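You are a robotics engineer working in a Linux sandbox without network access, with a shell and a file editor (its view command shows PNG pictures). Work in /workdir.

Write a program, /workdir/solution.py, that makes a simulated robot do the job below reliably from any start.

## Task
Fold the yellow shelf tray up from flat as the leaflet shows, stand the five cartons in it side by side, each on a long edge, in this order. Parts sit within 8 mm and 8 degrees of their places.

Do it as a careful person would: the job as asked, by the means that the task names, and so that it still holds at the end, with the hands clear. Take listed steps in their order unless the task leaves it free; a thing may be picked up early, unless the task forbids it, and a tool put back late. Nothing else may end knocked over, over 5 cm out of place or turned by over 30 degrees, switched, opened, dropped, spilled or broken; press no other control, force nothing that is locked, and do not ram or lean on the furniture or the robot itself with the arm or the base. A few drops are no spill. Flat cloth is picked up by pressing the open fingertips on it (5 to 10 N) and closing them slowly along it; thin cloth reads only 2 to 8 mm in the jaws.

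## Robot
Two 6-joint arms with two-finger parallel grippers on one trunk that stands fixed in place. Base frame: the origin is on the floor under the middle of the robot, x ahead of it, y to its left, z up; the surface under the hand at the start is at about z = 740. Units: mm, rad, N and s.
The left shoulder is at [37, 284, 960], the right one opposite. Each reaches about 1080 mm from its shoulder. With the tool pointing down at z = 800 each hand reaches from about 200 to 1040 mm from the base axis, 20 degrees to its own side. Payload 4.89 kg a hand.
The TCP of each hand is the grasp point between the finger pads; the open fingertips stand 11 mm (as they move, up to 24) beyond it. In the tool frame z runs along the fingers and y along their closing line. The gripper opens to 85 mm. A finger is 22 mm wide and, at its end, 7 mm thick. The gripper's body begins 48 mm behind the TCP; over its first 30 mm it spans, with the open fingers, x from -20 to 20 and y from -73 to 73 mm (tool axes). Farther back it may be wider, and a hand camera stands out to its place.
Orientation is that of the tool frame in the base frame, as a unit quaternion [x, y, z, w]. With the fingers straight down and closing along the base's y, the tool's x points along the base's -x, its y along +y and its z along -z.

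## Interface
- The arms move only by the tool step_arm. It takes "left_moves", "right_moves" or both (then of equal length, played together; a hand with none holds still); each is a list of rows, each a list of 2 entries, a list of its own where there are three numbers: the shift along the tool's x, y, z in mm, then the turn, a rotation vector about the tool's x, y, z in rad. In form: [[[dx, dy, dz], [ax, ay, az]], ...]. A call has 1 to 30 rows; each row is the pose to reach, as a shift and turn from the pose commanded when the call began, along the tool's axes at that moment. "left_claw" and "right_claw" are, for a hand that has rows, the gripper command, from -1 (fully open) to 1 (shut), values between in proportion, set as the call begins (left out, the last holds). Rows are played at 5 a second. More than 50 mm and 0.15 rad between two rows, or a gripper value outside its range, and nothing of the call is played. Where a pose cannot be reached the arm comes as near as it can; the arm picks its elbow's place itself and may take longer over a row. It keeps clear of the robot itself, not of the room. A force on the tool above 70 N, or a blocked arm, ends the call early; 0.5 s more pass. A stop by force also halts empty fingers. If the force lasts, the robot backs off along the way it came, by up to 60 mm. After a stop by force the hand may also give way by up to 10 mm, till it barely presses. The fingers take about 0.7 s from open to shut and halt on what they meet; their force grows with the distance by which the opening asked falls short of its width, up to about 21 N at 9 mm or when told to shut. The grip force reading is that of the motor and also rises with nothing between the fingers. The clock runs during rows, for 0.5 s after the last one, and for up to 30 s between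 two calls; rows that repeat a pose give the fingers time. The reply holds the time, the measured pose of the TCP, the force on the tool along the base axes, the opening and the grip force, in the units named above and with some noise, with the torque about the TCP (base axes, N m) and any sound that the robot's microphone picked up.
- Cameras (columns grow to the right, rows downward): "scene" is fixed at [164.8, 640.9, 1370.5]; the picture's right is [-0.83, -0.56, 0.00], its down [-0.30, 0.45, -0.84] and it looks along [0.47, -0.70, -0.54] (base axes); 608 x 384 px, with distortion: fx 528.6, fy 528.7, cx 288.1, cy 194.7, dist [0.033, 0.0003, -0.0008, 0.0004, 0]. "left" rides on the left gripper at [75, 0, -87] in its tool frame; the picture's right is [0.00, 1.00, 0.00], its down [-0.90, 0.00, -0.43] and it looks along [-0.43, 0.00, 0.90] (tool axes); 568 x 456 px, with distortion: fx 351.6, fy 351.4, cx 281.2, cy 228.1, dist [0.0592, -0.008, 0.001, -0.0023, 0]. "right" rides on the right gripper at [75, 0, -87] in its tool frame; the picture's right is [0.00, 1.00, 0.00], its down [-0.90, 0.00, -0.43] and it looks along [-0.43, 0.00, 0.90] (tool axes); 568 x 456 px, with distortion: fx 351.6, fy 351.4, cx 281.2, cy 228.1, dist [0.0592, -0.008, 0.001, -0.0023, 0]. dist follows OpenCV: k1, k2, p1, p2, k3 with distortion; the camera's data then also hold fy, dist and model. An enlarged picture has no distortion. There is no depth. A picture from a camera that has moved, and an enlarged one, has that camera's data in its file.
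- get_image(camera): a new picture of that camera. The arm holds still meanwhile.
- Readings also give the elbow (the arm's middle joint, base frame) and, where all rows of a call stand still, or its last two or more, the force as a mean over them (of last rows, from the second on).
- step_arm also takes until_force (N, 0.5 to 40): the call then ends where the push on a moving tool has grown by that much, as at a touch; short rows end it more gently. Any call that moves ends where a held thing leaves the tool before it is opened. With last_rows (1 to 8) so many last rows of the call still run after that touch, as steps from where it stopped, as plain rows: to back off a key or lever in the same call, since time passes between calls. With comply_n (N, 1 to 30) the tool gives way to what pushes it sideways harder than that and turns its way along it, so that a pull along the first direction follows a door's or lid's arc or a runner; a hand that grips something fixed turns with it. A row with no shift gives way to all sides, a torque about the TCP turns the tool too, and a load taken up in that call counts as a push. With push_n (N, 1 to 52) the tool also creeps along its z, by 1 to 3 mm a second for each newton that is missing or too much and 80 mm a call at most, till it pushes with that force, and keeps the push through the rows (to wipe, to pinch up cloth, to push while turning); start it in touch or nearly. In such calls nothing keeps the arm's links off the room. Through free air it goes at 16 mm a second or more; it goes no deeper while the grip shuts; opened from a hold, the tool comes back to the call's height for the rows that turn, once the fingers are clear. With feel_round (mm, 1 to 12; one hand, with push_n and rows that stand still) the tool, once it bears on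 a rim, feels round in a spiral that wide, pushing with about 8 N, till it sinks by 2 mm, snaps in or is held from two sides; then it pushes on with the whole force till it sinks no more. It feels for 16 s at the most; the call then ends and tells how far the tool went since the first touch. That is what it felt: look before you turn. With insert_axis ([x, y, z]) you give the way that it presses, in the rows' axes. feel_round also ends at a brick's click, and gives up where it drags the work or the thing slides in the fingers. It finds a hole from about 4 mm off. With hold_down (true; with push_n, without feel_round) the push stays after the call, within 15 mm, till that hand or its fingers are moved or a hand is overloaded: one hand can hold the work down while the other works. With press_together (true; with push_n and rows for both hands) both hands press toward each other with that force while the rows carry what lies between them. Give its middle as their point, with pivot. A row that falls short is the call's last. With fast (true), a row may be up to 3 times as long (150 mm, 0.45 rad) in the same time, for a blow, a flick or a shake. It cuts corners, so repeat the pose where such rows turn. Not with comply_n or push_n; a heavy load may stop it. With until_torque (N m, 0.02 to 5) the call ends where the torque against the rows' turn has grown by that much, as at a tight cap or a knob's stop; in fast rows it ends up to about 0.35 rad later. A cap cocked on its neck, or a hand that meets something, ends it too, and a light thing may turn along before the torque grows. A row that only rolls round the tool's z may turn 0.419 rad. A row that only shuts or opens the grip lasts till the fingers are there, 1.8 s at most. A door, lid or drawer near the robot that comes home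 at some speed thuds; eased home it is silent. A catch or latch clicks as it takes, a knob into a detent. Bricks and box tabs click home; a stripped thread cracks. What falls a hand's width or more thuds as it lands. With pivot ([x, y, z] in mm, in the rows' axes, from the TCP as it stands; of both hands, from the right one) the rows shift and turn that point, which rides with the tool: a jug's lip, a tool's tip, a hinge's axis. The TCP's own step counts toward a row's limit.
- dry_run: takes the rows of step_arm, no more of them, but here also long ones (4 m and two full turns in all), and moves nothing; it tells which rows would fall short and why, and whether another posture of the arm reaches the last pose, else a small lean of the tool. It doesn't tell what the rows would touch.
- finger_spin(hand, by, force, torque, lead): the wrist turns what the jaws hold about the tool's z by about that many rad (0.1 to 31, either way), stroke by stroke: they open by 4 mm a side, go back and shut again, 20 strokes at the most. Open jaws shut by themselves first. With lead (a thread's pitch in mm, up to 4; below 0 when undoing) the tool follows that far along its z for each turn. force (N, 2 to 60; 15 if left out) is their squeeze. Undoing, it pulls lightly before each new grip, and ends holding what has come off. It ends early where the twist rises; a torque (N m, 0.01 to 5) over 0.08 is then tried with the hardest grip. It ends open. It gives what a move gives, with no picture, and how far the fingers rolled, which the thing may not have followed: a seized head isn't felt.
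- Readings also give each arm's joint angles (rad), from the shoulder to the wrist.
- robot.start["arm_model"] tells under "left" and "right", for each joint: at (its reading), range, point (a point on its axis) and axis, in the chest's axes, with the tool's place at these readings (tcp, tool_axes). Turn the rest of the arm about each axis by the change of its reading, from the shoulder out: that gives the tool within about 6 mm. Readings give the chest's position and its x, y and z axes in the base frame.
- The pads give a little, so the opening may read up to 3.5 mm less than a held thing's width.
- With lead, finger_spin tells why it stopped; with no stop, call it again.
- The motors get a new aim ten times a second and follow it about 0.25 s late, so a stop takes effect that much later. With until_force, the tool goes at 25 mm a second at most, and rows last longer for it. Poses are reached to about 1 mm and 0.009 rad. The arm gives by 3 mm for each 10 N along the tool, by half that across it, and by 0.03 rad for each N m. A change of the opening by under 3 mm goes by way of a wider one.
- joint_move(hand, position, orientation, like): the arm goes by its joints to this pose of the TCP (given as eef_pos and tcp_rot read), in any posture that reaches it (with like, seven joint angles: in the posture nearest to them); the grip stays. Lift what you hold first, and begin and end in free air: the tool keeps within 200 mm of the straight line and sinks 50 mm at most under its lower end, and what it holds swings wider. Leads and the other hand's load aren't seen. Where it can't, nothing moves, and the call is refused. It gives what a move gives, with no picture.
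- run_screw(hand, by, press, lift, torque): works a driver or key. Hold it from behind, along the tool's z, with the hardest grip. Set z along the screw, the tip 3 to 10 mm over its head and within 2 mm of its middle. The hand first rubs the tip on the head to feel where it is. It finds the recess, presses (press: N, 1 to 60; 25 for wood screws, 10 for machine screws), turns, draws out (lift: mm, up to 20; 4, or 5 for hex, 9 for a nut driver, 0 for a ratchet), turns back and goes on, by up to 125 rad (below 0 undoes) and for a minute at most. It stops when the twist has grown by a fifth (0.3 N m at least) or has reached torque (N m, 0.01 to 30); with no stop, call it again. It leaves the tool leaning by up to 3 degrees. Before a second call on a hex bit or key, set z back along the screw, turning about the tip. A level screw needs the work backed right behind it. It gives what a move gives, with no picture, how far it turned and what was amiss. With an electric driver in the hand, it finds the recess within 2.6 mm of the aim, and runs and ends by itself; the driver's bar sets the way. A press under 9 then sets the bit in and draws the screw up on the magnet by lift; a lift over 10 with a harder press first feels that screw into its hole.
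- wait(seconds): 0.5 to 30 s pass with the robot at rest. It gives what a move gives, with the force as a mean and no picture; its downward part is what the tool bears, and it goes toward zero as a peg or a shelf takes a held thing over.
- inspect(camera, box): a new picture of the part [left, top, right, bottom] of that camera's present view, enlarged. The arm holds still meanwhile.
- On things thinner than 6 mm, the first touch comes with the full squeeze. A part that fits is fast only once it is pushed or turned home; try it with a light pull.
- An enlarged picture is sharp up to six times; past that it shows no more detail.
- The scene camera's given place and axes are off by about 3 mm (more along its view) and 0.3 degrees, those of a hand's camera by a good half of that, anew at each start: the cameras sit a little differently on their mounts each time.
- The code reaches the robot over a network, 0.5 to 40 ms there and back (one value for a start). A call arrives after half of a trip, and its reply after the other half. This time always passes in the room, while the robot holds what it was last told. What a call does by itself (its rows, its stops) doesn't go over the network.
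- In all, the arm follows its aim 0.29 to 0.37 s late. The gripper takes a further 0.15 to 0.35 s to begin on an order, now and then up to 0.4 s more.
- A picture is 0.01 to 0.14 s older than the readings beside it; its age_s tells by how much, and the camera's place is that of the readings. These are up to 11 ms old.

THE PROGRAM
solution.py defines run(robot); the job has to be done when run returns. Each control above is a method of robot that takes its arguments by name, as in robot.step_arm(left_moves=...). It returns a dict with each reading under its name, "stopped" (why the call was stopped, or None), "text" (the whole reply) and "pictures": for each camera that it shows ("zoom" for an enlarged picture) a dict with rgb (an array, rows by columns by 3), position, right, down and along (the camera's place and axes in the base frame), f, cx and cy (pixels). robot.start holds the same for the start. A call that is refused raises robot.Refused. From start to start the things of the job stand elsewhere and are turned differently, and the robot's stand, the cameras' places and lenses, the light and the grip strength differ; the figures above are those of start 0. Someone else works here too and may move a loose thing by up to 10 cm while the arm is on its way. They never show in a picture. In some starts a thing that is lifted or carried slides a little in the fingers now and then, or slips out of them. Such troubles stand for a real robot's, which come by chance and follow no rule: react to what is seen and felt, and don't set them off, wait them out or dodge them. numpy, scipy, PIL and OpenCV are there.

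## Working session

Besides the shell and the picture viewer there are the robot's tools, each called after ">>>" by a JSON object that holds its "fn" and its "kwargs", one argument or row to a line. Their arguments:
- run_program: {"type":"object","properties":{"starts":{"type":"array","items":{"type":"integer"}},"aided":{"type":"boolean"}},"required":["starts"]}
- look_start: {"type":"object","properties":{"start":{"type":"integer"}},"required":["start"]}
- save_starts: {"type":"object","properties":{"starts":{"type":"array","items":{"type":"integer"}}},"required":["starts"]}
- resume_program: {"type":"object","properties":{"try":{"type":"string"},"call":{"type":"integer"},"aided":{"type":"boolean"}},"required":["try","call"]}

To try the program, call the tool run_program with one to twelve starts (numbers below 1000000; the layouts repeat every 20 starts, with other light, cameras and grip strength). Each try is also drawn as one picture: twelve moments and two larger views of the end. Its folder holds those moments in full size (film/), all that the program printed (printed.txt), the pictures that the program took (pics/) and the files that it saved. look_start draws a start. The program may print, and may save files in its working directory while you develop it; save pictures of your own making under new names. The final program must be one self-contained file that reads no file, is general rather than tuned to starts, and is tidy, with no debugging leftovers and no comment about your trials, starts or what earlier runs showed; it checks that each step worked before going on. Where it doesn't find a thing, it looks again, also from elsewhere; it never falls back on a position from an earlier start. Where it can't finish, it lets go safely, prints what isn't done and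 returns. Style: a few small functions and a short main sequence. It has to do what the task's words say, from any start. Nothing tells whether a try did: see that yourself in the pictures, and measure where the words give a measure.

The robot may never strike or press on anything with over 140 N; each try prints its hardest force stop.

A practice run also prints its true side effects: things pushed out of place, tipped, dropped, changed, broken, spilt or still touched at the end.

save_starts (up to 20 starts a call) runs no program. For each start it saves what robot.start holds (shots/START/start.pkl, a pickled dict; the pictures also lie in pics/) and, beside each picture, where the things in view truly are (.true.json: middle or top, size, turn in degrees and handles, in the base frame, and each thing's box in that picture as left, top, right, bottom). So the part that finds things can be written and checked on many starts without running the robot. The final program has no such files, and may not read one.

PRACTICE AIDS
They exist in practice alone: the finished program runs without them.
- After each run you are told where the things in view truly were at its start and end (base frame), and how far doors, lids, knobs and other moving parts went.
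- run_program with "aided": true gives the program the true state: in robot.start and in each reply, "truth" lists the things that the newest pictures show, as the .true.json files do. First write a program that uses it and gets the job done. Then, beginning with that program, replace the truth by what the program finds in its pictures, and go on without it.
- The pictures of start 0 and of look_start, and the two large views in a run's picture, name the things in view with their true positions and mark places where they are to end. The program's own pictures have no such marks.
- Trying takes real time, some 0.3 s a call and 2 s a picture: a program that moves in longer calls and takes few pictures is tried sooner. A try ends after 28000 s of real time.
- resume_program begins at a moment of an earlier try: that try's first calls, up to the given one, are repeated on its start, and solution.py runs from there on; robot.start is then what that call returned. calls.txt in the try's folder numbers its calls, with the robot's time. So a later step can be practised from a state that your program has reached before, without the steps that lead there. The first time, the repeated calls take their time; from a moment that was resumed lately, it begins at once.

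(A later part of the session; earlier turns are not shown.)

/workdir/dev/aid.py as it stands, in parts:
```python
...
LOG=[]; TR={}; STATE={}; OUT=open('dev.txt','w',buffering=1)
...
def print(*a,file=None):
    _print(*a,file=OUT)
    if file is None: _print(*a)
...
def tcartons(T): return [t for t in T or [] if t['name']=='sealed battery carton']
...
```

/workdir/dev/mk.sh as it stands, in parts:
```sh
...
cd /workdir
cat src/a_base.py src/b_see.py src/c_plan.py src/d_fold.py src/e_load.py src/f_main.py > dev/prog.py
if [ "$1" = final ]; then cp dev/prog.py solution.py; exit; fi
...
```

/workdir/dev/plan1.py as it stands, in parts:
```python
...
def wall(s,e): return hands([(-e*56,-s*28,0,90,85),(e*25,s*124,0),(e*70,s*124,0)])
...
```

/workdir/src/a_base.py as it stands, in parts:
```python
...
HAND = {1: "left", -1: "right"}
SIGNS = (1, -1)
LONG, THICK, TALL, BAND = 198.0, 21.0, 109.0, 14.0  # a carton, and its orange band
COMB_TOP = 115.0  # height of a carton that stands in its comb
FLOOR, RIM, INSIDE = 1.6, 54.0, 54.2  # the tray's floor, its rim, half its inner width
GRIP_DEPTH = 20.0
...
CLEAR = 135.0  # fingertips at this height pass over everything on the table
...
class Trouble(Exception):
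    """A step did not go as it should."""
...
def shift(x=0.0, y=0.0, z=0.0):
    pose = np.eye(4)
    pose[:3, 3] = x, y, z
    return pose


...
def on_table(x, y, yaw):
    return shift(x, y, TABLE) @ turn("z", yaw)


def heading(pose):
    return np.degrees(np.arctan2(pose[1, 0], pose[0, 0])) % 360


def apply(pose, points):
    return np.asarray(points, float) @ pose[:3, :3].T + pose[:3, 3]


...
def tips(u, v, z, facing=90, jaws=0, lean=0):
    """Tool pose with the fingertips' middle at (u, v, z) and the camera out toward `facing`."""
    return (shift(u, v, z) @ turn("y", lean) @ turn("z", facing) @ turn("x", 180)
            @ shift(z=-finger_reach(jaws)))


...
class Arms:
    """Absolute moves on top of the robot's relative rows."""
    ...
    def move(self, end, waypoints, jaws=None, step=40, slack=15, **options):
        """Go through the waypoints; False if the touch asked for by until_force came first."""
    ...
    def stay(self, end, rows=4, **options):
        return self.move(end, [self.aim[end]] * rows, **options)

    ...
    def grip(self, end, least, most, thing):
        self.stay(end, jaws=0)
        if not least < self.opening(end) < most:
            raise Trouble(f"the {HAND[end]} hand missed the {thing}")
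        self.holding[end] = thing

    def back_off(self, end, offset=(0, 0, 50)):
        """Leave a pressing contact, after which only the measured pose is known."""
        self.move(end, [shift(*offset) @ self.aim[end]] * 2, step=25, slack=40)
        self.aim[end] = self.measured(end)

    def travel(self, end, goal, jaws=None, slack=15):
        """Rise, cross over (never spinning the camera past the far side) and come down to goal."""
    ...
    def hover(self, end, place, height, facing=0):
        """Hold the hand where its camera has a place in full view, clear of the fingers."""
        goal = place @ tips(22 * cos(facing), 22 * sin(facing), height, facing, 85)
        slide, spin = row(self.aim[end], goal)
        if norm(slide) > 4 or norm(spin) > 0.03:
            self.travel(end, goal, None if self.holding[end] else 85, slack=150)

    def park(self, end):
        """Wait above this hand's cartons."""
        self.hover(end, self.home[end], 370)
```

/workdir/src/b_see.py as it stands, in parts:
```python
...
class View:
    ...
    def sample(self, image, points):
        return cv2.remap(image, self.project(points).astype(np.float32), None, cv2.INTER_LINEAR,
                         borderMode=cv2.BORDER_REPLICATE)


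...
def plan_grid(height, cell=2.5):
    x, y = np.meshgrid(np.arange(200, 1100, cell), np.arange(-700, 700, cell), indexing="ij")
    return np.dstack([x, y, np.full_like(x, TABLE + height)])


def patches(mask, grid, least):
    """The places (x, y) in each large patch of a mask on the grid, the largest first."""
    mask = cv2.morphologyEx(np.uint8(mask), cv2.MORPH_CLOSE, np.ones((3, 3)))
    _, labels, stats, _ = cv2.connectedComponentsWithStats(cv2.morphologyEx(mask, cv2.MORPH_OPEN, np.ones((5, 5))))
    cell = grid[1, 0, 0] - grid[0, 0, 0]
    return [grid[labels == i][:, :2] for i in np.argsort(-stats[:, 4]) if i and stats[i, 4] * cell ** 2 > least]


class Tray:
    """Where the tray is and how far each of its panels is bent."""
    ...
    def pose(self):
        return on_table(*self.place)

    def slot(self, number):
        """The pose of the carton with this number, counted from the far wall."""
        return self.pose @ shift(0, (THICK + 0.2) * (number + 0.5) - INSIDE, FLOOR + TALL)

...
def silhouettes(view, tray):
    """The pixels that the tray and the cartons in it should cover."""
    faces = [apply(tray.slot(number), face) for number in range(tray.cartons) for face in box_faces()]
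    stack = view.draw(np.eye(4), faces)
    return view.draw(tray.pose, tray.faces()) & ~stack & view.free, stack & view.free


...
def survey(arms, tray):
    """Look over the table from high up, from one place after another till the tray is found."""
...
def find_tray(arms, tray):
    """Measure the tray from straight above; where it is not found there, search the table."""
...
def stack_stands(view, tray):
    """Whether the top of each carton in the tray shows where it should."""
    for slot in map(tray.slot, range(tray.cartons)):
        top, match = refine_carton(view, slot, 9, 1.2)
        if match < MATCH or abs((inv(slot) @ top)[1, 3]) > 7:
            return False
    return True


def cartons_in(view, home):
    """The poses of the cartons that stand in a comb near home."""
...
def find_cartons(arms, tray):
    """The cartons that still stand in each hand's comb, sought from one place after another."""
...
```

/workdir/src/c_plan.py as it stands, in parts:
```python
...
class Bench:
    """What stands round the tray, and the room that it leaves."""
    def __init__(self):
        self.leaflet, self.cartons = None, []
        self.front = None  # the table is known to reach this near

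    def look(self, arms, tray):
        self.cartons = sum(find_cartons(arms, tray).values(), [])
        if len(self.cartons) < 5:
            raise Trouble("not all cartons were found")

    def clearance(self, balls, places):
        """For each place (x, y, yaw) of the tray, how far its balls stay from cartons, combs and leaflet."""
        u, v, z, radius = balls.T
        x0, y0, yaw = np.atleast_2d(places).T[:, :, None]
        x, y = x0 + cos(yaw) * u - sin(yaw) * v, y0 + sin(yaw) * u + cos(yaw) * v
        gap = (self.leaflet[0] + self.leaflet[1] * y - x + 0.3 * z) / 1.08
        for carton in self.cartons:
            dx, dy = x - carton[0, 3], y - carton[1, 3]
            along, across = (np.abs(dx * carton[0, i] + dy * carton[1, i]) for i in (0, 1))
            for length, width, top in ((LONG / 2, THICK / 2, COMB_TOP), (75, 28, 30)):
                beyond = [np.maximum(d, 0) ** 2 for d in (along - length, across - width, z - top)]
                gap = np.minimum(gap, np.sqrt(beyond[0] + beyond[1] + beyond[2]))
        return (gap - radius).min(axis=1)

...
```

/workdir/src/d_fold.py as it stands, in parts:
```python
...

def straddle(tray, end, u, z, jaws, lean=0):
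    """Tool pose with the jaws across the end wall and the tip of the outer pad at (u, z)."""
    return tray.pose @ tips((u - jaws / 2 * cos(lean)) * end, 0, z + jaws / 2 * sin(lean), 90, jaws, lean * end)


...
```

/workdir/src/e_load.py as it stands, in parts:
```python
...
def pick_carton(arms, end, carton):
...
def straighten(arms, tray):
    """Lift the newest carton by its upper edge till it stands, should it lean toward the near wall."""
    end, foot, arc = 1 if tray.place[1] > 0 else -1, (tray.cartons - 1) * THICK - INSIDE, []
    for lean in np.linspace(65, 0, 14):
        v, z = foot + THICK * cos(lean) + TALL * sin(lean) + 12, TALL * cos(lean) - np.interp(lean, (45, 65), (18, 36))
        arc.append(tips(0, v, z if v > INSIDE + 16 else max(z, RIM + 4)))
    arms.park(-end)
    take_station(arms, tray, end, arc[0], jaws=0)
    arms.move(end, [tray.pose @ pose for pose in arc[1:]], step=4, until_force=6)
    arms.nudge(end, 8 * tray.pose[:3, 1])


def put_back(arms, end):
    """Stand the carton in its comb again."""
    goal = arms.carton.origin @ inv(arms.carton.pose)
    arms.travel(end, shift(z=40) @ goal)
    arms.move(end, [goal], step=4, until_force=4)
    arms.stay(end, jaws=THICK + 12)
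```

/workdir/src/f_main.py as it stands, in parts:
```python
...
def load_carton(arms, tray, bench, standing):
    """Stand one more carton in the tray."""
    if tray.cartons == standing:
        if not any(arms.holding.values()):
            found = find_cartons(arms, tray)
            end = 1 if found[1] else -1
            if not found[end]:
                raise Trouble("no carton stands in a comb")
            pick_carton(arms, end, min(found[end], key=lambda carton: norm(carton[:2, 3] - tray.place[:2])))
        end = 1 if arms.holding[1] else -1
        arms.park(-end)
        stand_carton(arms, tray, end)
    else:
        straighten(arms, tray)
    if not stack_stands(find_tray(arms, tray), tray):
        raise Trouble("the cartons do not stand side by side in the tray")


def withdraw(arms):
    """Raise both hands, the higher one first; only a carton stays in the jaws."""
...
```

```bash
cd /workdir; python3 - <<'E'
import re
def sub(f,a,b,n=1):
    s=open(f).read(); assert s.count(a)==n,(f,a,s.count(a)); open(f,'w').write(s.replace(a,b))
sub('src/a_base.py','''COMB_TOP = 115.0  # height of a carton that stands in its comb
''','''COMB, PITCH = 30.0, 56.0  # a comb's height, and its width for each carton
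COMB_TOP = 115.0  # height of a carton that stands in its comb
''')
C='src/c_plan.py'
sub(C,'(75, 28, 30))','(75, PITCH / 2, COMB))')
sub(C,'''        self.leaflet, self.cartons = None, []
''','''        self.leaflet, self.combs, self.cartons = None, {}, []
''')
sub(C,'''        self.cartons = sum(find_cartons(arms, tray).values(), [])
''','''        self.combs = find_cartons(arms, tray)
        self.cartons = self.combs[1] + self.combs[-1]
''')
D='src/d_fold.py'
sub(D,'''def straddle(tray, end, u, z, jaws, lean=0):
    """Tool pose with the jaws across the end wall and the tip of the outer pad at (u, z)."""
    return tray.pose @ tips(''','''def straddle(frame, end, u, z, jaws, lean=0):
    """Tool pose with the jaws closing along u and the tip of the outer pad at (u, z)."""
    return frame @ tips(''')
s=open(D).read().replace('straddle(tray, ','straddle(tray.pose, '); open(D,'w').write(s)
sub('src/b_see.py','abs((inv(slot) @ top)[1, 3]) > 7:','norm(top[:2, 3] - slot[:2, 3]) > 7.5:')
E_='src/e_load.py'
sub(E_,'''        arc.append(tips(0, v, z if v > INSIDE + 16 else max(z, RIM + 4)))
''','''        arc.append(tips(0, v, z if v > INSIDE + 16 else max(z, RIM + 4)))
    low = 42 if tray.cartons < 4 else RIM + 4
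    arc += [tips(0, v + gap, z) for gap, z in ((12, z), (12, low), (-2, low))]
''')
sub(E_,'''    """Lift the newest carton by its upper edge till it stands, should it lean toward the near wall."""''',
'''    """Lift the newest carton by its upper edge, should it lean on the near wall, and push it up to the others."""''')
sub(E_,'''def put_back(arms, end):
    """Stand the carton in its comb again."""
    goal = arms.carton.origin @ inv(arms.carton.pose)
    arms.travel(end, shift(z=40) @ goal)
    arms.move(end, [goal], step=4, until_force=4)
    arms.stay(end, jaws=THICK + 12)
''','''def set_down(arms, end, goal):
    """Lower the held carton till it stands, and let it go."""
    arms.travel(end, shift(z=40) @ goal)
    arms.move(end, [shift(z=-15) @ goal], step=3, until_force=3)
    arms.stay(end, jaws=THICK + 12)


def find_fallen(arms, tray, end, comb, half):
    """The points (u, v) of a carton that lies on this comb, and whether its band is at the near end."""
    arms.hover(end, comb, 370, facing=90)
    view, grid = arms.view(end), plan_grid(COMB + 15)
    free = view.free & ~cv2.dilate(np.bitwise_or(*silhouettes(view, tray)), np.ones((15, 15)))
    for patch in patches(view.sample(free * view.for_carton, grid) > 0, grid, 10000):
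        points = np.insert(patch, 2, grid[0, 0, 2], axis=1)
        u, v, _ = apply(inv(comb), points).T
        if abs(u.mean()) < half + 38 and abs(v.mean()) < 70:
            return u, v, view.sample(view.warm, points[None])[0] @ (v - v.mean()) > 0


def raise_fallen(arms, tray, end, comb, half, u, v, band_near):
    """Push a carton till it tips over the comb's edge, take its raised edge and stand it across the comb."""
    side = -np.sign(u.mean() if abs(u.mean()) > half - 5 else (inv(comb) @ tray.pose)[0, 3])
    at = lambda back, z=COMB + 7.5: straddle(comb @ shift(y=v.mean()), side, back - half, z, 55, 50)
    start = max(np.max(u * side) + half + 12, 60)
    arms.travel(end, at(start, CLEAR), jaws=55)
    if not arms.move(end, [at(start)], step=5, until_force=4):
        raise Trouble("the hand has no room beside the fallen carton")
    arms.move(end, [at(back) for back in (44, 50, 50, 50, 23)], step=5, until_force=6)
    arms.grip(end, THICK - 4, THICK + 10, "carton")
    stand = on_table(*comb[:2, 3], 145 if heading(comb) > 90 else 215) @ shift(z=COMB + TALL)
    band_ahead = band_near == (side == 1)  # the two long edges have their bands at opposite ends
    set_down(arms, end, stand @ tips(0, 0, -GRIP_DEPTH, 0 if band_ahead else 180, THICK))
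    return stand


def next_carton(arms, tray, bench):
    """A hand and the carton for it to pick; one that has toppled comes last, and is stood up first."""
    for end, cartons in find_cartons(arms, tray).items():
        if cartons:
            return end, min(cartons, key=lambda carton: norm(carton[:2, 3] - tray.place[:2]))
    for end, cartons in bench.combs.items():
        comb, half = on_table(*np.mean(cartons, axis=0)[:2, 3], heading(cartons[0]) - 90), PITCH * len(cartons) / 2
        fallen = find_fallen(arms, tray, end, comb, half)
        if fallen:
            arms.park(-end)
            return end, raise_fallen(arms, tray, end, comb, half, *fallen)
    raise Trouble("no carton stands in a comb or lies on one")
''')
F='src/f_main.py'
sub(F,'''            found = find_cartons(arms, tray)
            end = 1 if found[1] else -1
            if not found[end]:
                raise Trouble("no carton stands in a comb")
            pick_carton(arms, end, min(found[end], key=lambda carton: norm(carton[:2, 3] - tray.place[:2])))
''','''            pick_carton(arms, *next_carton(arms, tray, bench))
''')
sub(F,'put_back(arms, end)','set_down(arms, end, arms.carton.origin @ inv(arms.carton.pose))')
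E
cat > dev/x12.py <<'E'

def show(tag,arms,end,c):
    v=arms.view(end)
    print(tag,[(apply(inv(c),t['centre']).round()[:2].tolist(),t['centre'][2]-740,t['tilt'],round((t['yaw']-heading(c)+90)%180-90)) for t in tcartons(v.truth) if norm(apply(inv(c),t['centre'])[:2])<170],file=OUT)
def run(robot):
    try:
        arms,tray,bench=Arms(robot),Tray(),Bench()
        bench.leaflet=survey(arms,tray); find_tray(arms,tray); bench.look(arms,tray)
        rng=np.random.default_rng(int(tray.place[0]*100)); k=0
        for end in SIGNS:
            cartons=bench.combs[end]
            comb, half = on_table(*np.mean(cartons, axis=0)[:2, 3], heading(cartons[0]) - 90), PITCH * len(cartons) / 2
            todo=sorted(cartons,key=lambda c:norm(c[:2,3]-tray.place[:2]))
            for c in todo[:-1]:
                pick_carton(arms,end,c); set_down(arms,end,tray.pose@shift(0,-30+30*k,TALL+1)@inv(arms.carton.pose)); k+=1; arms.back_off(end)
            c=todo[-1]
            for rep in range(4):
                try:
                    pick_carton(arms,end,c)
                    off=rng.choice([-1,1])*rng.uniform(3,8)
                    arms.travel(end,shift(z=rng.uniform(60,130))@todo[-1]@shift(rng.uniform(-5,5),off)@inv(arms.carton.pose))
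                    arms.stay(end,6,jaws=THICK+1.5); arms.stay(end,3,jaws=40); arms.park(end)
                    show(f'{end} {rep} half {half} off {off:.0f} dropped',arms,end,comb)
                    seen=[p for p in cartons_in(arms.view(end),comb) if norm(p[:2,3]-tray.place[:2])>100]
                    if seen: c=seen[0]; print('  standing',file=OUT); continue
                    f=find_fallen(arms,tray,end,comb,half)
                    if not f: print('  NOT FOUND',file=OUT); break
                    print('  fallen',round(f[0].mean()),round(f[1].mean()),round(f[0].min()),round(f[0].max()),f[2],file=OUT)
                    c=raise_fallen(arms,tray,end,comb,half,*f); arms.back_off(end); show('  stood',arms,end,c)
                except Trouble as t: print('  TROUBLE',t,file=OUT); withdraw(arms); show('  now',arms,end,comb); break
            withdraw(arms)
    finally: pickle.dump(LOG,open('log.pkl','wb'))
_grip=Arms.grip
def _g(self,end,*a):
    if sys._getframe(1).f_code.co_name=='raise_fallen':
        aim=self.aim[end]; v=self.view(end); self.aim[end]=aim
        print('  before grip',[((np.round(apply(inv(v.tool),t['centre']))).tolist(),t['tilt']) for t in tcartons(v.truth) if norm(apply(inv(v.tool),t['centre']))<120],self.reply[HAND[end]+'_wrist_force'],file=OUT)
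    return _grip(self,end,*a)
Arms.grip=_g
E
dev/mk.sh dev/x12.py
```

```text
(no output)
```

>>> {"fn": "run_program", "kwargs": {
  "starts": [0,2,5,9],
  "aided": true
}}

```text
start 0: the program ran to its end; ended at 526 s after 325 calls; force stops 0; side effects: none; picture: runs/065_start0/film.png
truly, at the start (base frame, mm): yellow shelf tray middle [591.0, -39.0, 741.0], turned 103.0 degrees; sealed battery carton middle [718.0, 324.0, 800.0], turned -33.0 degrees; sealed battery carton middle [688.0, 277.0, 800.0], turned -33.0 degrees; sealed battery carton middle [657.0, 230.0, 800.0], turned -33.0 degrees; sealed battery carton middle [648.0, -410.0, 800.0], turned -2.0 degrees; sealed battery carton middle [646.0, -466.0, 800.0], turned -2.0 degrees; yellow shelf tray right inner wall middle [548.0, 146.0, 741.0], turned to -0.0 degrees (shut 90.0, open 0.0); yellow shelf tray right wall top middle [554.0, 119.0, 741.0], turned to -0.0 degrees (shut 90.0, open 0.0); carton comb middle [688.0, 277.0, 755.0], turned -123.0 degrees; yellow shelf tray right front ear middle [639.0, 105.0, 741.0], turned to 0.0 degrees (shut 90.0, open 0.0); yellow shelf tray right outer wall middle [560.0, 92.0, 741.0], turned to 0.0 degrees (shut 90.0, open 0.0); yellow shelf tray right back ear middle [484.0, 69.0, 741.0], turned to 0.0 degrees (shut 90.0, open 0.0); yellow shelf tray left back ear middle [543.0, -183.0, 741.0], turned to 0.0 degrees (shut 90.0, open 0.0); yellow shelf tray left wall top middle [628.0, -197.0, 741.0], turned to -0.0 degrees (shut 90.0, open 0.0); yellow shelf tray left inner wall middle [635.0, -224.0, 741.0], turned to -0.0 degrees (shut 90.0, open 0.0); yellow shelf tray left outer wall middle [622.0, -169.0, 741.0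], turned to 0.0 degrees (shut 90.0, open 0.0)
truly, at the end (base frame, mm): yellow shelf tray middle [591.0, -39.0, 741.0], turned 103.0 degrees; sealed battery carton middle [714.0, 329.0, 800.0], turned -33.0 degrees; sealed battery carton middle [585.0, -39.0, 796.0], turned -77.0 degrees; sealed battery carton middle [616.0, -33.0, 796.0], turned -76.0 degrees; sealed battery carton middle [560.0, -48.0, 796.0], turned -77.0 degrees; sealed battery carton middle [634.0, -502.0, 778.0], turned 35.0 degrees; carton comb middle [647.0, -438.0, 755.0], turned -92.0 degrees; carton comb middle [688.0, 277.0, 755.0], turned -123.0 degrees; yellow shelf tray right inner wall middle [548.0, 146.0, 741.0], turned to 0.1 degrees (shut 90.0, open 0.0); yellow shelf tray right front ear middle [639.0, 105.0, 741.0], turned to 0.1 degrees (shut 90.0, open 0.0); yellow shelf tray right wall top middle [554.0, 119.0, 741.0], turned to -0.1 degrees (shut 90.0, open 0.0); yellow shelf tray left inner wall middle [635.0, -224.0, 741.0], turned to -0.0 degrees (shut 90.0, open 0.0); yellow shelf tray right outer wall middle [560.0, 92.0, 741.0], turned to 0.1 degrees (shut 90.0, open 0.0); yellow shelf tray left wall top middle [628.0, -197.0, 741.0], turned to -0.0 degrees (shut 90.0, open 0.0)
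truly, parts that move: yellow shelf tray right inner wall turns from 90 (shut) to 0 (open) degrees: -0 at the start, -0.2 to 0.1 on the way, 0.1 at the end; yellow shelf tray right wall top turns from 90 (shut) to 0 (open) degrees: -0 at the start, -0.2 to -0 on the way, -0.1 at the end; yellow shelf tray right front ear turns from 90 (shut) to 0 (open) degrees: 0 at the start, 0 to 0.1 on the way, 0.1 at the end; yellow shelf tray right outer wall turns from 90 (shut) to 0 (open) degrees: 0 at the start, 0 to 0.2 on the way, 0.1 at the end; yellow shelf tray right back ear turns from 90 (shut) to 0 (open) degrees: 0 at the start, 0 to 0.1 on the way, 0.1 at the end; yellow shelf tray left back ear turns from 90 (shut) to 0 (open) degrees: 0 at the start, 0 to 0 on the way, 0 at the end; yellow shelf tray left wall top turns from 90 (shut) to 0 (open) degrees: -0 at the start, -0 to -0 on the way, -0 at the end; yellow shelf tray left inner wall turns from 90 (shut) to 0 (open) degrees: -0 at the start, -0 to -0 on the way, -0 at the end
NOTE heard: thud ['stay', 'run']
NOTE heard: thud ['stay', 'run']
NOTE heard: thud, thud ['stay', 'run']

start 2: the program ran to its end; ended at 297 s after 200 calls; force stops 0; side effects: none; picture: runs/065_start2/film.png
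truly, at the start (base frame, mm): yellow shelf tray middle [605.0, -3.0, 741.0], turned 115.0 degrees; sealed battery carton middle [612.0, 362.0, 800.0], turned 23.0 degrees; sealed battery carton middle [634.0, 311.0, 800.0], turned 23.0 degrees; sealed battery carton middle [656.0, 259.0, 800.0], turned 23.0 degrees; sealed battery carton middle [518.0, -248.0, 800.0], turned -4.0 degrees; sealed battery carton middle [514.0, -304.0, 800.0], turned -4.0 degrees; carton comb middle [634.0, 311.0, 755.0], turned -67.0 degrees; yellow shelf tray right inner wall middle [524.0, 169.0, 741.0], turned to -0.0 degrees (shut 90.0, open 0.0); yellow shelf tray right front ear middle [622.0, 148.0, 741.0], turned to 0.0 degrees (shut 90.0, open 0.0); yellow shelf tray right wall top middle [536.0, 144.0, 741.0], turned to -0.0 degrees (shut 90.0, open 0.0); yellow shelf tray right outer wall middle [548.0, 118.0, 741.0], turned to 0.0 degrees (shut 90.0, open 0.0); yellow shelf tray left inner wall middle [686.0, -175.0, 741.0], turned to -0.0 degrees (shut 90.0, open 0.0); yellow shelf tray left wall top middle [674.0, -150.0, 741.0], turned to -0.0 degrees (shut 90.0, open 0.0); yellow shelf tray left back ear middle [589.0, -154.0, 741.0], turned to 0.0 degrees (shut 90.0, open 0.0); yellow shelf tray left outer wall middle [662.0, -124.0, 741.0], turned to 0.0 degrees (shut 90.0, open 0.0); carton comb middle [516.0, -276.0, 755.0], turned -94.0 degrees
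truly, at the end (base frame, mm): yellow shelf tray middle [605.0, -3.0, 741.0], turned 115.0 degrees; sealed battery carton middle [620.0, 312.0, 825.0], turned 145.0 degrees; sealed battery carton middle [605.0, -3.0, 796.0], turned -65.0 degrees; sealed battery carton middle [632.0, 9.0, 796.0], turned -65.0 degrees; sealed battery carton middle [575.0, -19.0, 796.0], turned -65.0 degrees; sealed battery carton middle [509.0, -186.0, 769.0], turned 175.0 degrees; carton comb middle [516.0, -276.0, 755.0], turned -94.0 degrees; carton comb middle [634.0, 311.0, 755.0], turned -67.0 degrees; yellow shelf tray left back ear middle [589.0, -154.0, 741.0], turned to 0.0 degrees (shut 90.0, open 0.0); yellow shelf tray right front ear middle [622.0, 148.0, 741.0], turned to 0.1 degrees (shut 90.0, open 0.0); yellow shelf tray right inner wall middle [524.0, 169.0, 741.0], turned to -0.0 degrees (shut 90.0, open 0.0); yellow shelf tray right wall top middle [536.0, 144.0, 741.0], turned to -0.0 degrees (shut 90.0, open 0.0); yellow shelf tray right outer wall middle [548.0, 118.0, 741.0], turned to 0.1 degrees (shut 90.0, open 0.0); yellow shelf tray left inner wall middle [686.0, -175.0, 741.0], turned to -0.0 degrees (shut 90.0, open 0.0); yellow shelf tray left wall top middle [674.0, -150.0, 741.0], turned to -0.0 degrees (shut 90.0, open 0.0); yellow shelf tray left outer wall middle [662.0, -124.0, 741.0], turned to 0.1 degrees (shut 90.0, open 0.0)
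truly, parts that move: yellow shelf tray right inner wall turns from 90 (shut) to 0 (open) degrees: -0 at the start, -0 to -0 on the way, -0 at the end; yellow shelf tray right front ear turns from 90 (shut) to 0 (open) degrees: 0 at the start, 0 to 0.1 on the way, 0.1 at the end; yellow shelf tray right wall top turns from 90 (shut) to 0 (open) degrees: -0 at the start, -0 to -0 on the way, -0 at the end; yellow shelf tray right outer wall turns from 90 (shut) to 0 (open) degrees: 0 at the start, 0 to 0.1 on the way, 0.1 at the end; yellow shelf tray left inner wall turns from 90 (shut) to 0 (open) degrees: -0 at the start, -0 to -0 on the way, -0 at the end; yellow shelf tray left wall top turns from 90 (shut) to 0 (open) degrees: -0 at the start, -0 to -0 on the way, -0 at the end; yellow shelf tray left back ear turns from 90 (shut) to 0 (open) degrees: 0 at the start, 0 to 0.1 on the way, 0 at the end; yellow shelf tray left outer wall turns from 90 (shut) to 0 (open) degrees: 0 at the start, 0 to 0.1 on the way, 0.1 at the end
NOTE heard: thud ['stay', 'run']
NOTE heard: thud ['stay', 'run']
NOTE heard: thud ['stay', 'run']

start 5: the program ran to its end; ended at 373 s after 231 calls; force stops 0; side effects: st carton4 was dropped, not set down; st carton0 was dropped, not set down; picture: runs/065_start5/film.png
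truly, at the start (base frame, mm): yellow shelf tray middle [653.0, 11.0, 741.0], turned -116.0 degrees; sealed battery carton middle [710.0, 418.0, 800.0], turned 23.0 degrees; sealed battery carton middle [731.0, 366.0, 800.0], turned 23.0 degrees; sealed battery carton middle [753.0, 315.0, 800.0], turned 23.0 degrees; sealed battery carton middle [632.0, -310.0, 800.0], turned -12.0 degrees; sealed battery carton middle [621.0, -365.0, 800.0], turned -12.0 degrees; carton comb middle [626.0, -338.0, 755.0], turned -102.0 degrees; yellow shelf tray right inner wall middle [568.0, -159.0, 741.0], turned to -0.0 degrees (shut 90.0, open 0.0); carton comb middle [731.0, 366.0, 755.0], turned -67.0 degrees; yellow shelf tray right wall top middle [581.0, -134.0, 741.0], turned to -0.0 degrees (shut 90.0, open 0.0); yellow shelf tray right outer wall middle [594.0, -109.0, 741.0], turned to 0.0 degrees (shut 90.0, open 0.0); yellow shelf tray left front ear middle [640.0, 162.0, 741.0], turned to -0.0 degrees (shut 90.0, open 0.0); yellow shelf tray right back ear middle [667.0, -140.0, 741.0], turned to 0.0 degrees (shut 90.0, open 0.0); yellow shelf tray right front ear middle [524.0, -69.0, 741.0], turned to 0.0 degrees (shut 90.0, open 0.0); yellow shelf tray left inner wall middle [738.0, 181.0, 741.0], turned to -0.0 degrees (shut 90.0, open 0.0); yellow shelf tray left wall top middle [726.0, 156.0, 741.0], turned to -0.0 degrees (shut 90.0, open 0.0)
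truly, at the end (base frame, mm): yellow shelf tray middle [653.0, 11.0, 741.0], turned -116.0 degrees; sealed battery carton middle [733.0, 382.0, 825.0], turned 145.0 degrees; sealed battery carton middle [651.0, 14.0, 796.0], turned -117.0 degrees; sealed battery carton middle [679.0, 1.0, 796.0], turned -116.0 degrees; sealed battery carton middle [625.0, 25.0, 796.0], turned -117.0 degrees; sealed battery carton middle [610.0, -363.0, 800.0], turned 169.0 degrees; carton comb middle [626.0, -338.0, 755.0], turned -102.0 degrees; carton comb middle [731.0, 366.0, 755.0], turned -67.0 degrees; yellow shelf tray right inner wall middle [568.0, -159.0, 741.0], turned to -0.0 degrees (shut 90.0, open 0.0); yellow shelf tray left inner wall middle [738.0, 181.0, 741.0], turned to -0.0 degrees (shut 90.0, open 0.0); yellow shelf tray right wall top middle [581.0, -134.0, 741.0], turned to -0.0 degrees (shut 90.0, open 0.0); yellow shelf tray right back ear middle [667.0, -140.0, 741.0], turned to 0.1 degrees (shut 90.0, open 0.0); yellow shelf tray left wall top middle [726.0, 156.0, 741.0], turned to -0.0 degrees (shut 90.0, open 0.0); yellow shelf tray left front ear middle [640.0, 162.0, 741.0], turned to 0.1 degrees (shut 90.0, open 0.0); yellow shelf tray right outer wall middle [594.0, -109.0, 741.0], turned to 0.0 degrees (shut 90.0, open 0.0); yellow shelf tray left outer wall middle [713.0, 131.0, 741.0], turned to 0.1 degrees (shut 90.0, open 0.0)
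truly, parts that move: yellow shelf tray right inner wall turns from 90 (shut) to 0 (open) degrees: -0 at the start, -0 to -0 on the way, -0 at the end; yellow shelf tray right wall top turns from 90 (shut) to 0 (open) degrees: -0 at the start, -0 to -0 on the way, -0 at the end; yellow shelf tray right outer wall turns from 90 (shut) to 0 (open) degrees: 0 at the start, 0 to 0.1 on the way, 0 at the end; yellow shelf tray left front ear turns from 90 (shut) to 0 (open) degrees: -0 at the start, -0 to 0.1 on the way, 0.1 at the end; yellow shelf tray right back ear turns from 90 (shut) to 0 (open) degrees: 0 at the start, 0 to 0.1 on the way, 0.1 at the end; yellow shelf tray right front ear turns from 90 (shut) to 0 (open) degrees: 0 at the start, 0 to 0 on the way, 0 at the end; yellow shelf tray left inner wall turns from 90 (shut) to 0 (open) degrees: -0 at the start, -0 to -0 on the way, -0 at the end; yellow shelf tray left wall top turns from 90 (shut) to 0 (open) degrees: -0 at the start, -0 to -0 on the way, -0 at the end
NOTE heard: thud ['stay', 'run']
NOTE heard: thud ['stay', 'run']
NOTE heard: thud ['stay', 'run']
NOTE heard: thud ['stay', 'run']
NOTE heard: thud ['stay', 'run']

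start 9: the program ran to its end; ended at 244 s after 151 calls; force stops 0; side effects: none; picture: runs/065_start9/film.png
truly, at the start (base frame, mm): yellow shelf tray middle [583.0, -76.0, 741.0], turned -138.0 degrees; sealed battery carton middle [625.0, 379.0, 800.0], turned -33.0 degrees; sealed battery carton middle [594.0, 332.0, 800.0], turned -33.0 degrees; sealed battery carton middle [564.0, 285.0, 800.0], turned -33.0 degrees; sealed battery carton middle [573.0, -288.0, 800.0], turned 22.0 degrees; sealed battery carton middle [594.0, -339.0, 800.0], turned 22.0 degrees; carton comb middle [584.0, -314.0, 755.0], turned -68.0 degrees; yellow shelf tray right back ear middle [540.0, -221.0, 741.0], turned to 0.0 degrees (shut 90.0, open 0.0); yellow shelf tray back wall middle [637.0, -136.0, 741.0], turned to -0.0 degrees (shut 90.0, open 0.0); yellow shelf tray left front ear middle [626.0, 70.0, 741.0], turned to -0.0 degrees (shut 90.0, open 0.0); carton comb middle [594.0, 332.0, 755.0], turned -123.0 degrees; yellow shelf tray right outer wall middle [483.0, -165.0, 741.0], turned to 0.0 degrees (shut 90.0, open 0.0); yellow shelf tray right wall top middle [462.0, -184.0, 741.0], turned to -0.0 degrees (shut 90.0, open 0.0); yellow shelf tray front wall middle [529.0, -15.0, 741.0], turned to -0.0 degrees (shut 90.0, open 0.0); yellow shelf tray right inner wall middle [441.0, -203.0, 741.0], turned to -0.0 degrees (shut 90.0, open 0.0); yellow shelf tray left outer wall middle [683.0, 14.0, 741.0], turned to 0.0 degrees (shut 90.0, open 0.0)
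truly, at the end (base frame, mm): yellow shelf tray middle [583.0, -76.0, 741.0], turned -138.0 degrees; sealed battery carton middle [582.0, 326.0, 825.0], turned -145.0 degrees; sealed battery carton middle [578.0, -73.0, 796.0], turned -138.0 degrees; sealed battery carton middle [600.0, -95.0, 796.0], turned -139.0 degrees; sealed battery carton middle [558.0, -52.0, 796.0], turned -138.0 degrees; sealed battery carton middle [577.0, -263.0, 780.0], turned 148.0 degrees; carton comb middle [584.0, -314.0, 755.0], turned -68.0 degrees; carton comb middle [594.0, 332.0, 755.0], turned -123.0 degrees; yellow shelf tray right wall top middle [462.0, -184.0, 741.0], turned to -0.1 degrees (shut 90.0, open 0.0); yellow shelf tray right inner wall middle [441.0, -203.0, 741.0], turned to 0.1 degrees (shut 90.0, open 0.0); yellow shelf tray right outer wall middle [483.0, -165.0, 741.0], turned to 0.0 degrees (shut 90.0, open 0.0); yellow shelf tray back wall middle [637.0, -136.0, 741.0], turned to 0.0 degrees (shut 90.0, open 0.0)
truly, parts that move: yellow shelf tray right back ear turns from 90 (shut) to 0 (open) degrees: 0 at the start, 0 to 0.1 on the way, 0.1 at the end; yellow shelf tray back wall turns from 90 (shut) to 0 (open) degrees: -0 at the start, -0 to 0.1 on the way, 0 at the end; yellow shelf tray left front ear turns from 90 (shut) to 0 (open) degrees: -0 at the start, -0 to 0.1 on the way, 0.1 at the end; yellow shelf tray right outer wall turns from 90 (shut) to 0 (open) degrees: 0 at the start, 0 to 0.1 on the way, 0 at the end; yellow shelf tray right wall top turns from 90 (shut) to 0 (open) degrees: -0 at the start, -0.1 to -0 on the way, -0.1 at the end; yellow shelf tray front wall turns from 90 (shut) to 0 (open) degrees: -0 at the start, -0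 to -0 on the way, 0 at the end; yellow shelf tray right inner wall turns from 90 (shut) to 0 (open) degrees: -0 at the start, -0 to 0.1 on the way, 0.1 at the end; yellow shelf tray left outer wall turns from 90 (shut) to 0 (open) degrees: 0 at the start, 0 to 0.1 on the way, 0.1 at the end
NOTE heard: thud ['stay', 'run']
```

```bash
cd /workdir; for d in runs/065_*; do echo == $d; grep -v " tray \|held\|NOTE heard\|set_down" $d/dev.txt | cut -c1-220; done
```

```text
== runs/065_start0
1 0 half 84.0 off 5 dropped [([101.0, 2.0], 32.0, 115, -90)]
  fallen 92 12 37 147 True
  before grip [([-11.0, -4.0, 55.0], 115)] [-0.7, -1.0, 0.2]
  stood [([10.0, 2.0], 85.0, 180, 0)]
1 1 half 84.0 off -7 dropped [([7.0, -2.0], 40.0, 90, -90)]
  fallen 13 5 -49 69 True
  before grip [([-8.0, 4.0, 53.0], 65)] [0.1, 0.6, -0.4]
  stood [([-7.0, 0.0], 85.0, 0, 0)]
1 2 half 84.0 off 8 dropped [([99.0, 3.0], 33.0, 116, -90)]
  fallen 95 11 39 145 True
  before grip [([-9.0, -6.0, 52.0], 116)] [-0.4, 0.0, -0.1]
  stood [([8.0, -1.0], 85.0, 180, 0)]
1 3 half 84.0 off -4 dropped [([57.0, 3.0], 60.0, 180, -90)]
  NOT FOUND
-1 0 half 56.0 off -3 dropped [([-71.0, -5.0], 34.0, 117, -90)]
  fallen -68 -9 -120 -16 False
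  before grip [([3.0, 5.0, 54.0], 117)] [0.4, 0.3, 0.2]
  stood [([-1.0, -2.0], 84.0, 180, 0)]
-1 1 half 56.0 off 5 dropped [([22.0, -4.0], 40.0, 90, -90)]
  fallen 23 -19 -41 77 False
  before grip [([17.0, -3.0, 54.0], 65)] [0.4, -0.2, -0.3]
  stood [([18.0, -2.0], 84.0, 0, 0)]
-1 2 half 56.0 off -8 dropped [([-76.0, 13.0], 32.0, 115, -90)]
  fallen -66 4 -125 -16 False
  before grip [([12.0, 3.0, 59.0], 115)] [0.2, -0.2, -0.1]
  stood [([-11.0, -1.0], 84.0, 180, -1)]
-1 3 half 56.0 off 7 dropped [([21.0, -5.0], 40.0, 90, 89)]
  fallen 12 -25 -44 75 False
  before grip [([40.0, 1.0, 65.0], 68)] [-0.1, 0.6, -0.5]
  stood [([45.0, 46.0], 38.0, 102, 0)]
== runs/065_start2
1 0 half 84.0 off 4 dropped [([103.0, 4.0], 32.0, 115, 90)]
  fallen 89 16 39 146 True
  before grip [([-12.0, -3.0, 56.0], 115)] [-0.2, -0.6, 0.4]
  stood [([11.0, 5.0], 85.0, 180, 0)]
  TROUBLE the carton is not where it was
  now [([6.0, 10.0], 85.0, 180, 32)]
-1 0 half 56.0 off -6 dropped [([-28.0, -13.0], 60.0, 0, -89)]
  standing
-1 1 half 56.0 off -7 dropped [([-75.0, 18.0], 33.0, 116, -89)]
  fallen -70 13 -123 -17 False
  before grip [([6.0, 2.0, 55.0], 116)] [0.8, 0.0, -0.7]
  stood [([-7.0, -4.0], 84.0, 180, 0)]
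-1 2 half 56.0 off 6 dropped [([22.0, 1.0], 40.0, 90, -89)]
  fallen 19 -14 -41 77 False
STOP stopped in row 21 (right hand): the force on the tool changed by as much as was asked; the ['raise_fallen', 'run']
  before grip [([26.0, 13.0, 76.0], 70)] [-0.6, 0.4, 0.2]
  TROUBLE the right hand missed the carton
  now [([89.0, 14.0], 29.0, 71, 90)]
== runs/065_start5
1 0 half 84.0 off 6 dropped [([99.0, -0.0], 33.0, 116, -90)]
  fallen 89 8 28 146 True
  before grip [([-8.0, -6.0, 53.0], 116)] [1.4, -0.5, -0.5]
  stood [([9.0, -0.0], 85.0, 180, 0)]
1 1 half 84.0 off 6 dropped [([106.0, -0.0], 31.0, 67, 89)]
  fallen 98 -9 36 154 False
  before grip [([8.0, -1.0, 62.0], 67)] [0.2, 0.3, -0.9]
  stood [([7.0, -13.0], 85.0, 0, 0)]
  TROUBLE the carton is not where it was
  now [([12.0, -7.0], 85.0, 0, 32)]
-1 0 half 56.0 off -7 dropped [([-75.0, -3.0], 32.0, 115, 90)]
  fallen -71 -8 -123 -17 False
  before grip [([5.0, 4.0, 57.0], 115)] [0.7, 0.0, -0.4]
  stood [([-5.0, -5.0], 84.0, 180, 0)]
-1 1 half 56.0 off 4 dropped [([20.0, 9.0], 40.0, 90, 90)]
  fallen 22 -6 -41 75 False
  before grip [([24.0, -3.0, 57.0], 66)] [0.3, 0.1, 0.3]
  stood [([24.0, -2.0], 84.0, 0, 0)]
-1 2 half 56.0 off -4 dropped [([-27.0, 9.0], 60.0, 0, -89)]
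  NOT FOUND
== runs/065_start9
1 0 half 84.0 off 5 dropped [([103.0, 1.0], 33.0, 115, 88)]
  fallen 94 11 39 150 True
  before grip [([-13.0, -4.0, 56.0], 115)] [0.3, 0.2, -1.0]
  stood [([11.0, 0.0], 85.0, 180, 0)]
  TROUBLE the carton is not where it was
  now [([-10.0, 4.0], 85.0, 180, -22)]
-1 0 half 56.0 off 6 dropped [([15.0, -0.0], 40.0, 90, 89)]
  fallen 10 19 -45 73 True
  before grip [([-32.0, -1.0, 59.0], 109)] [-0.1, 0.2, -1.1]
  stood [([31.0, -39.0], 40.0, 90, 3)]
  TROUBLE the carton is not where it was
  now [([47.0, -16.0], 40.0, 90, 36)]
```

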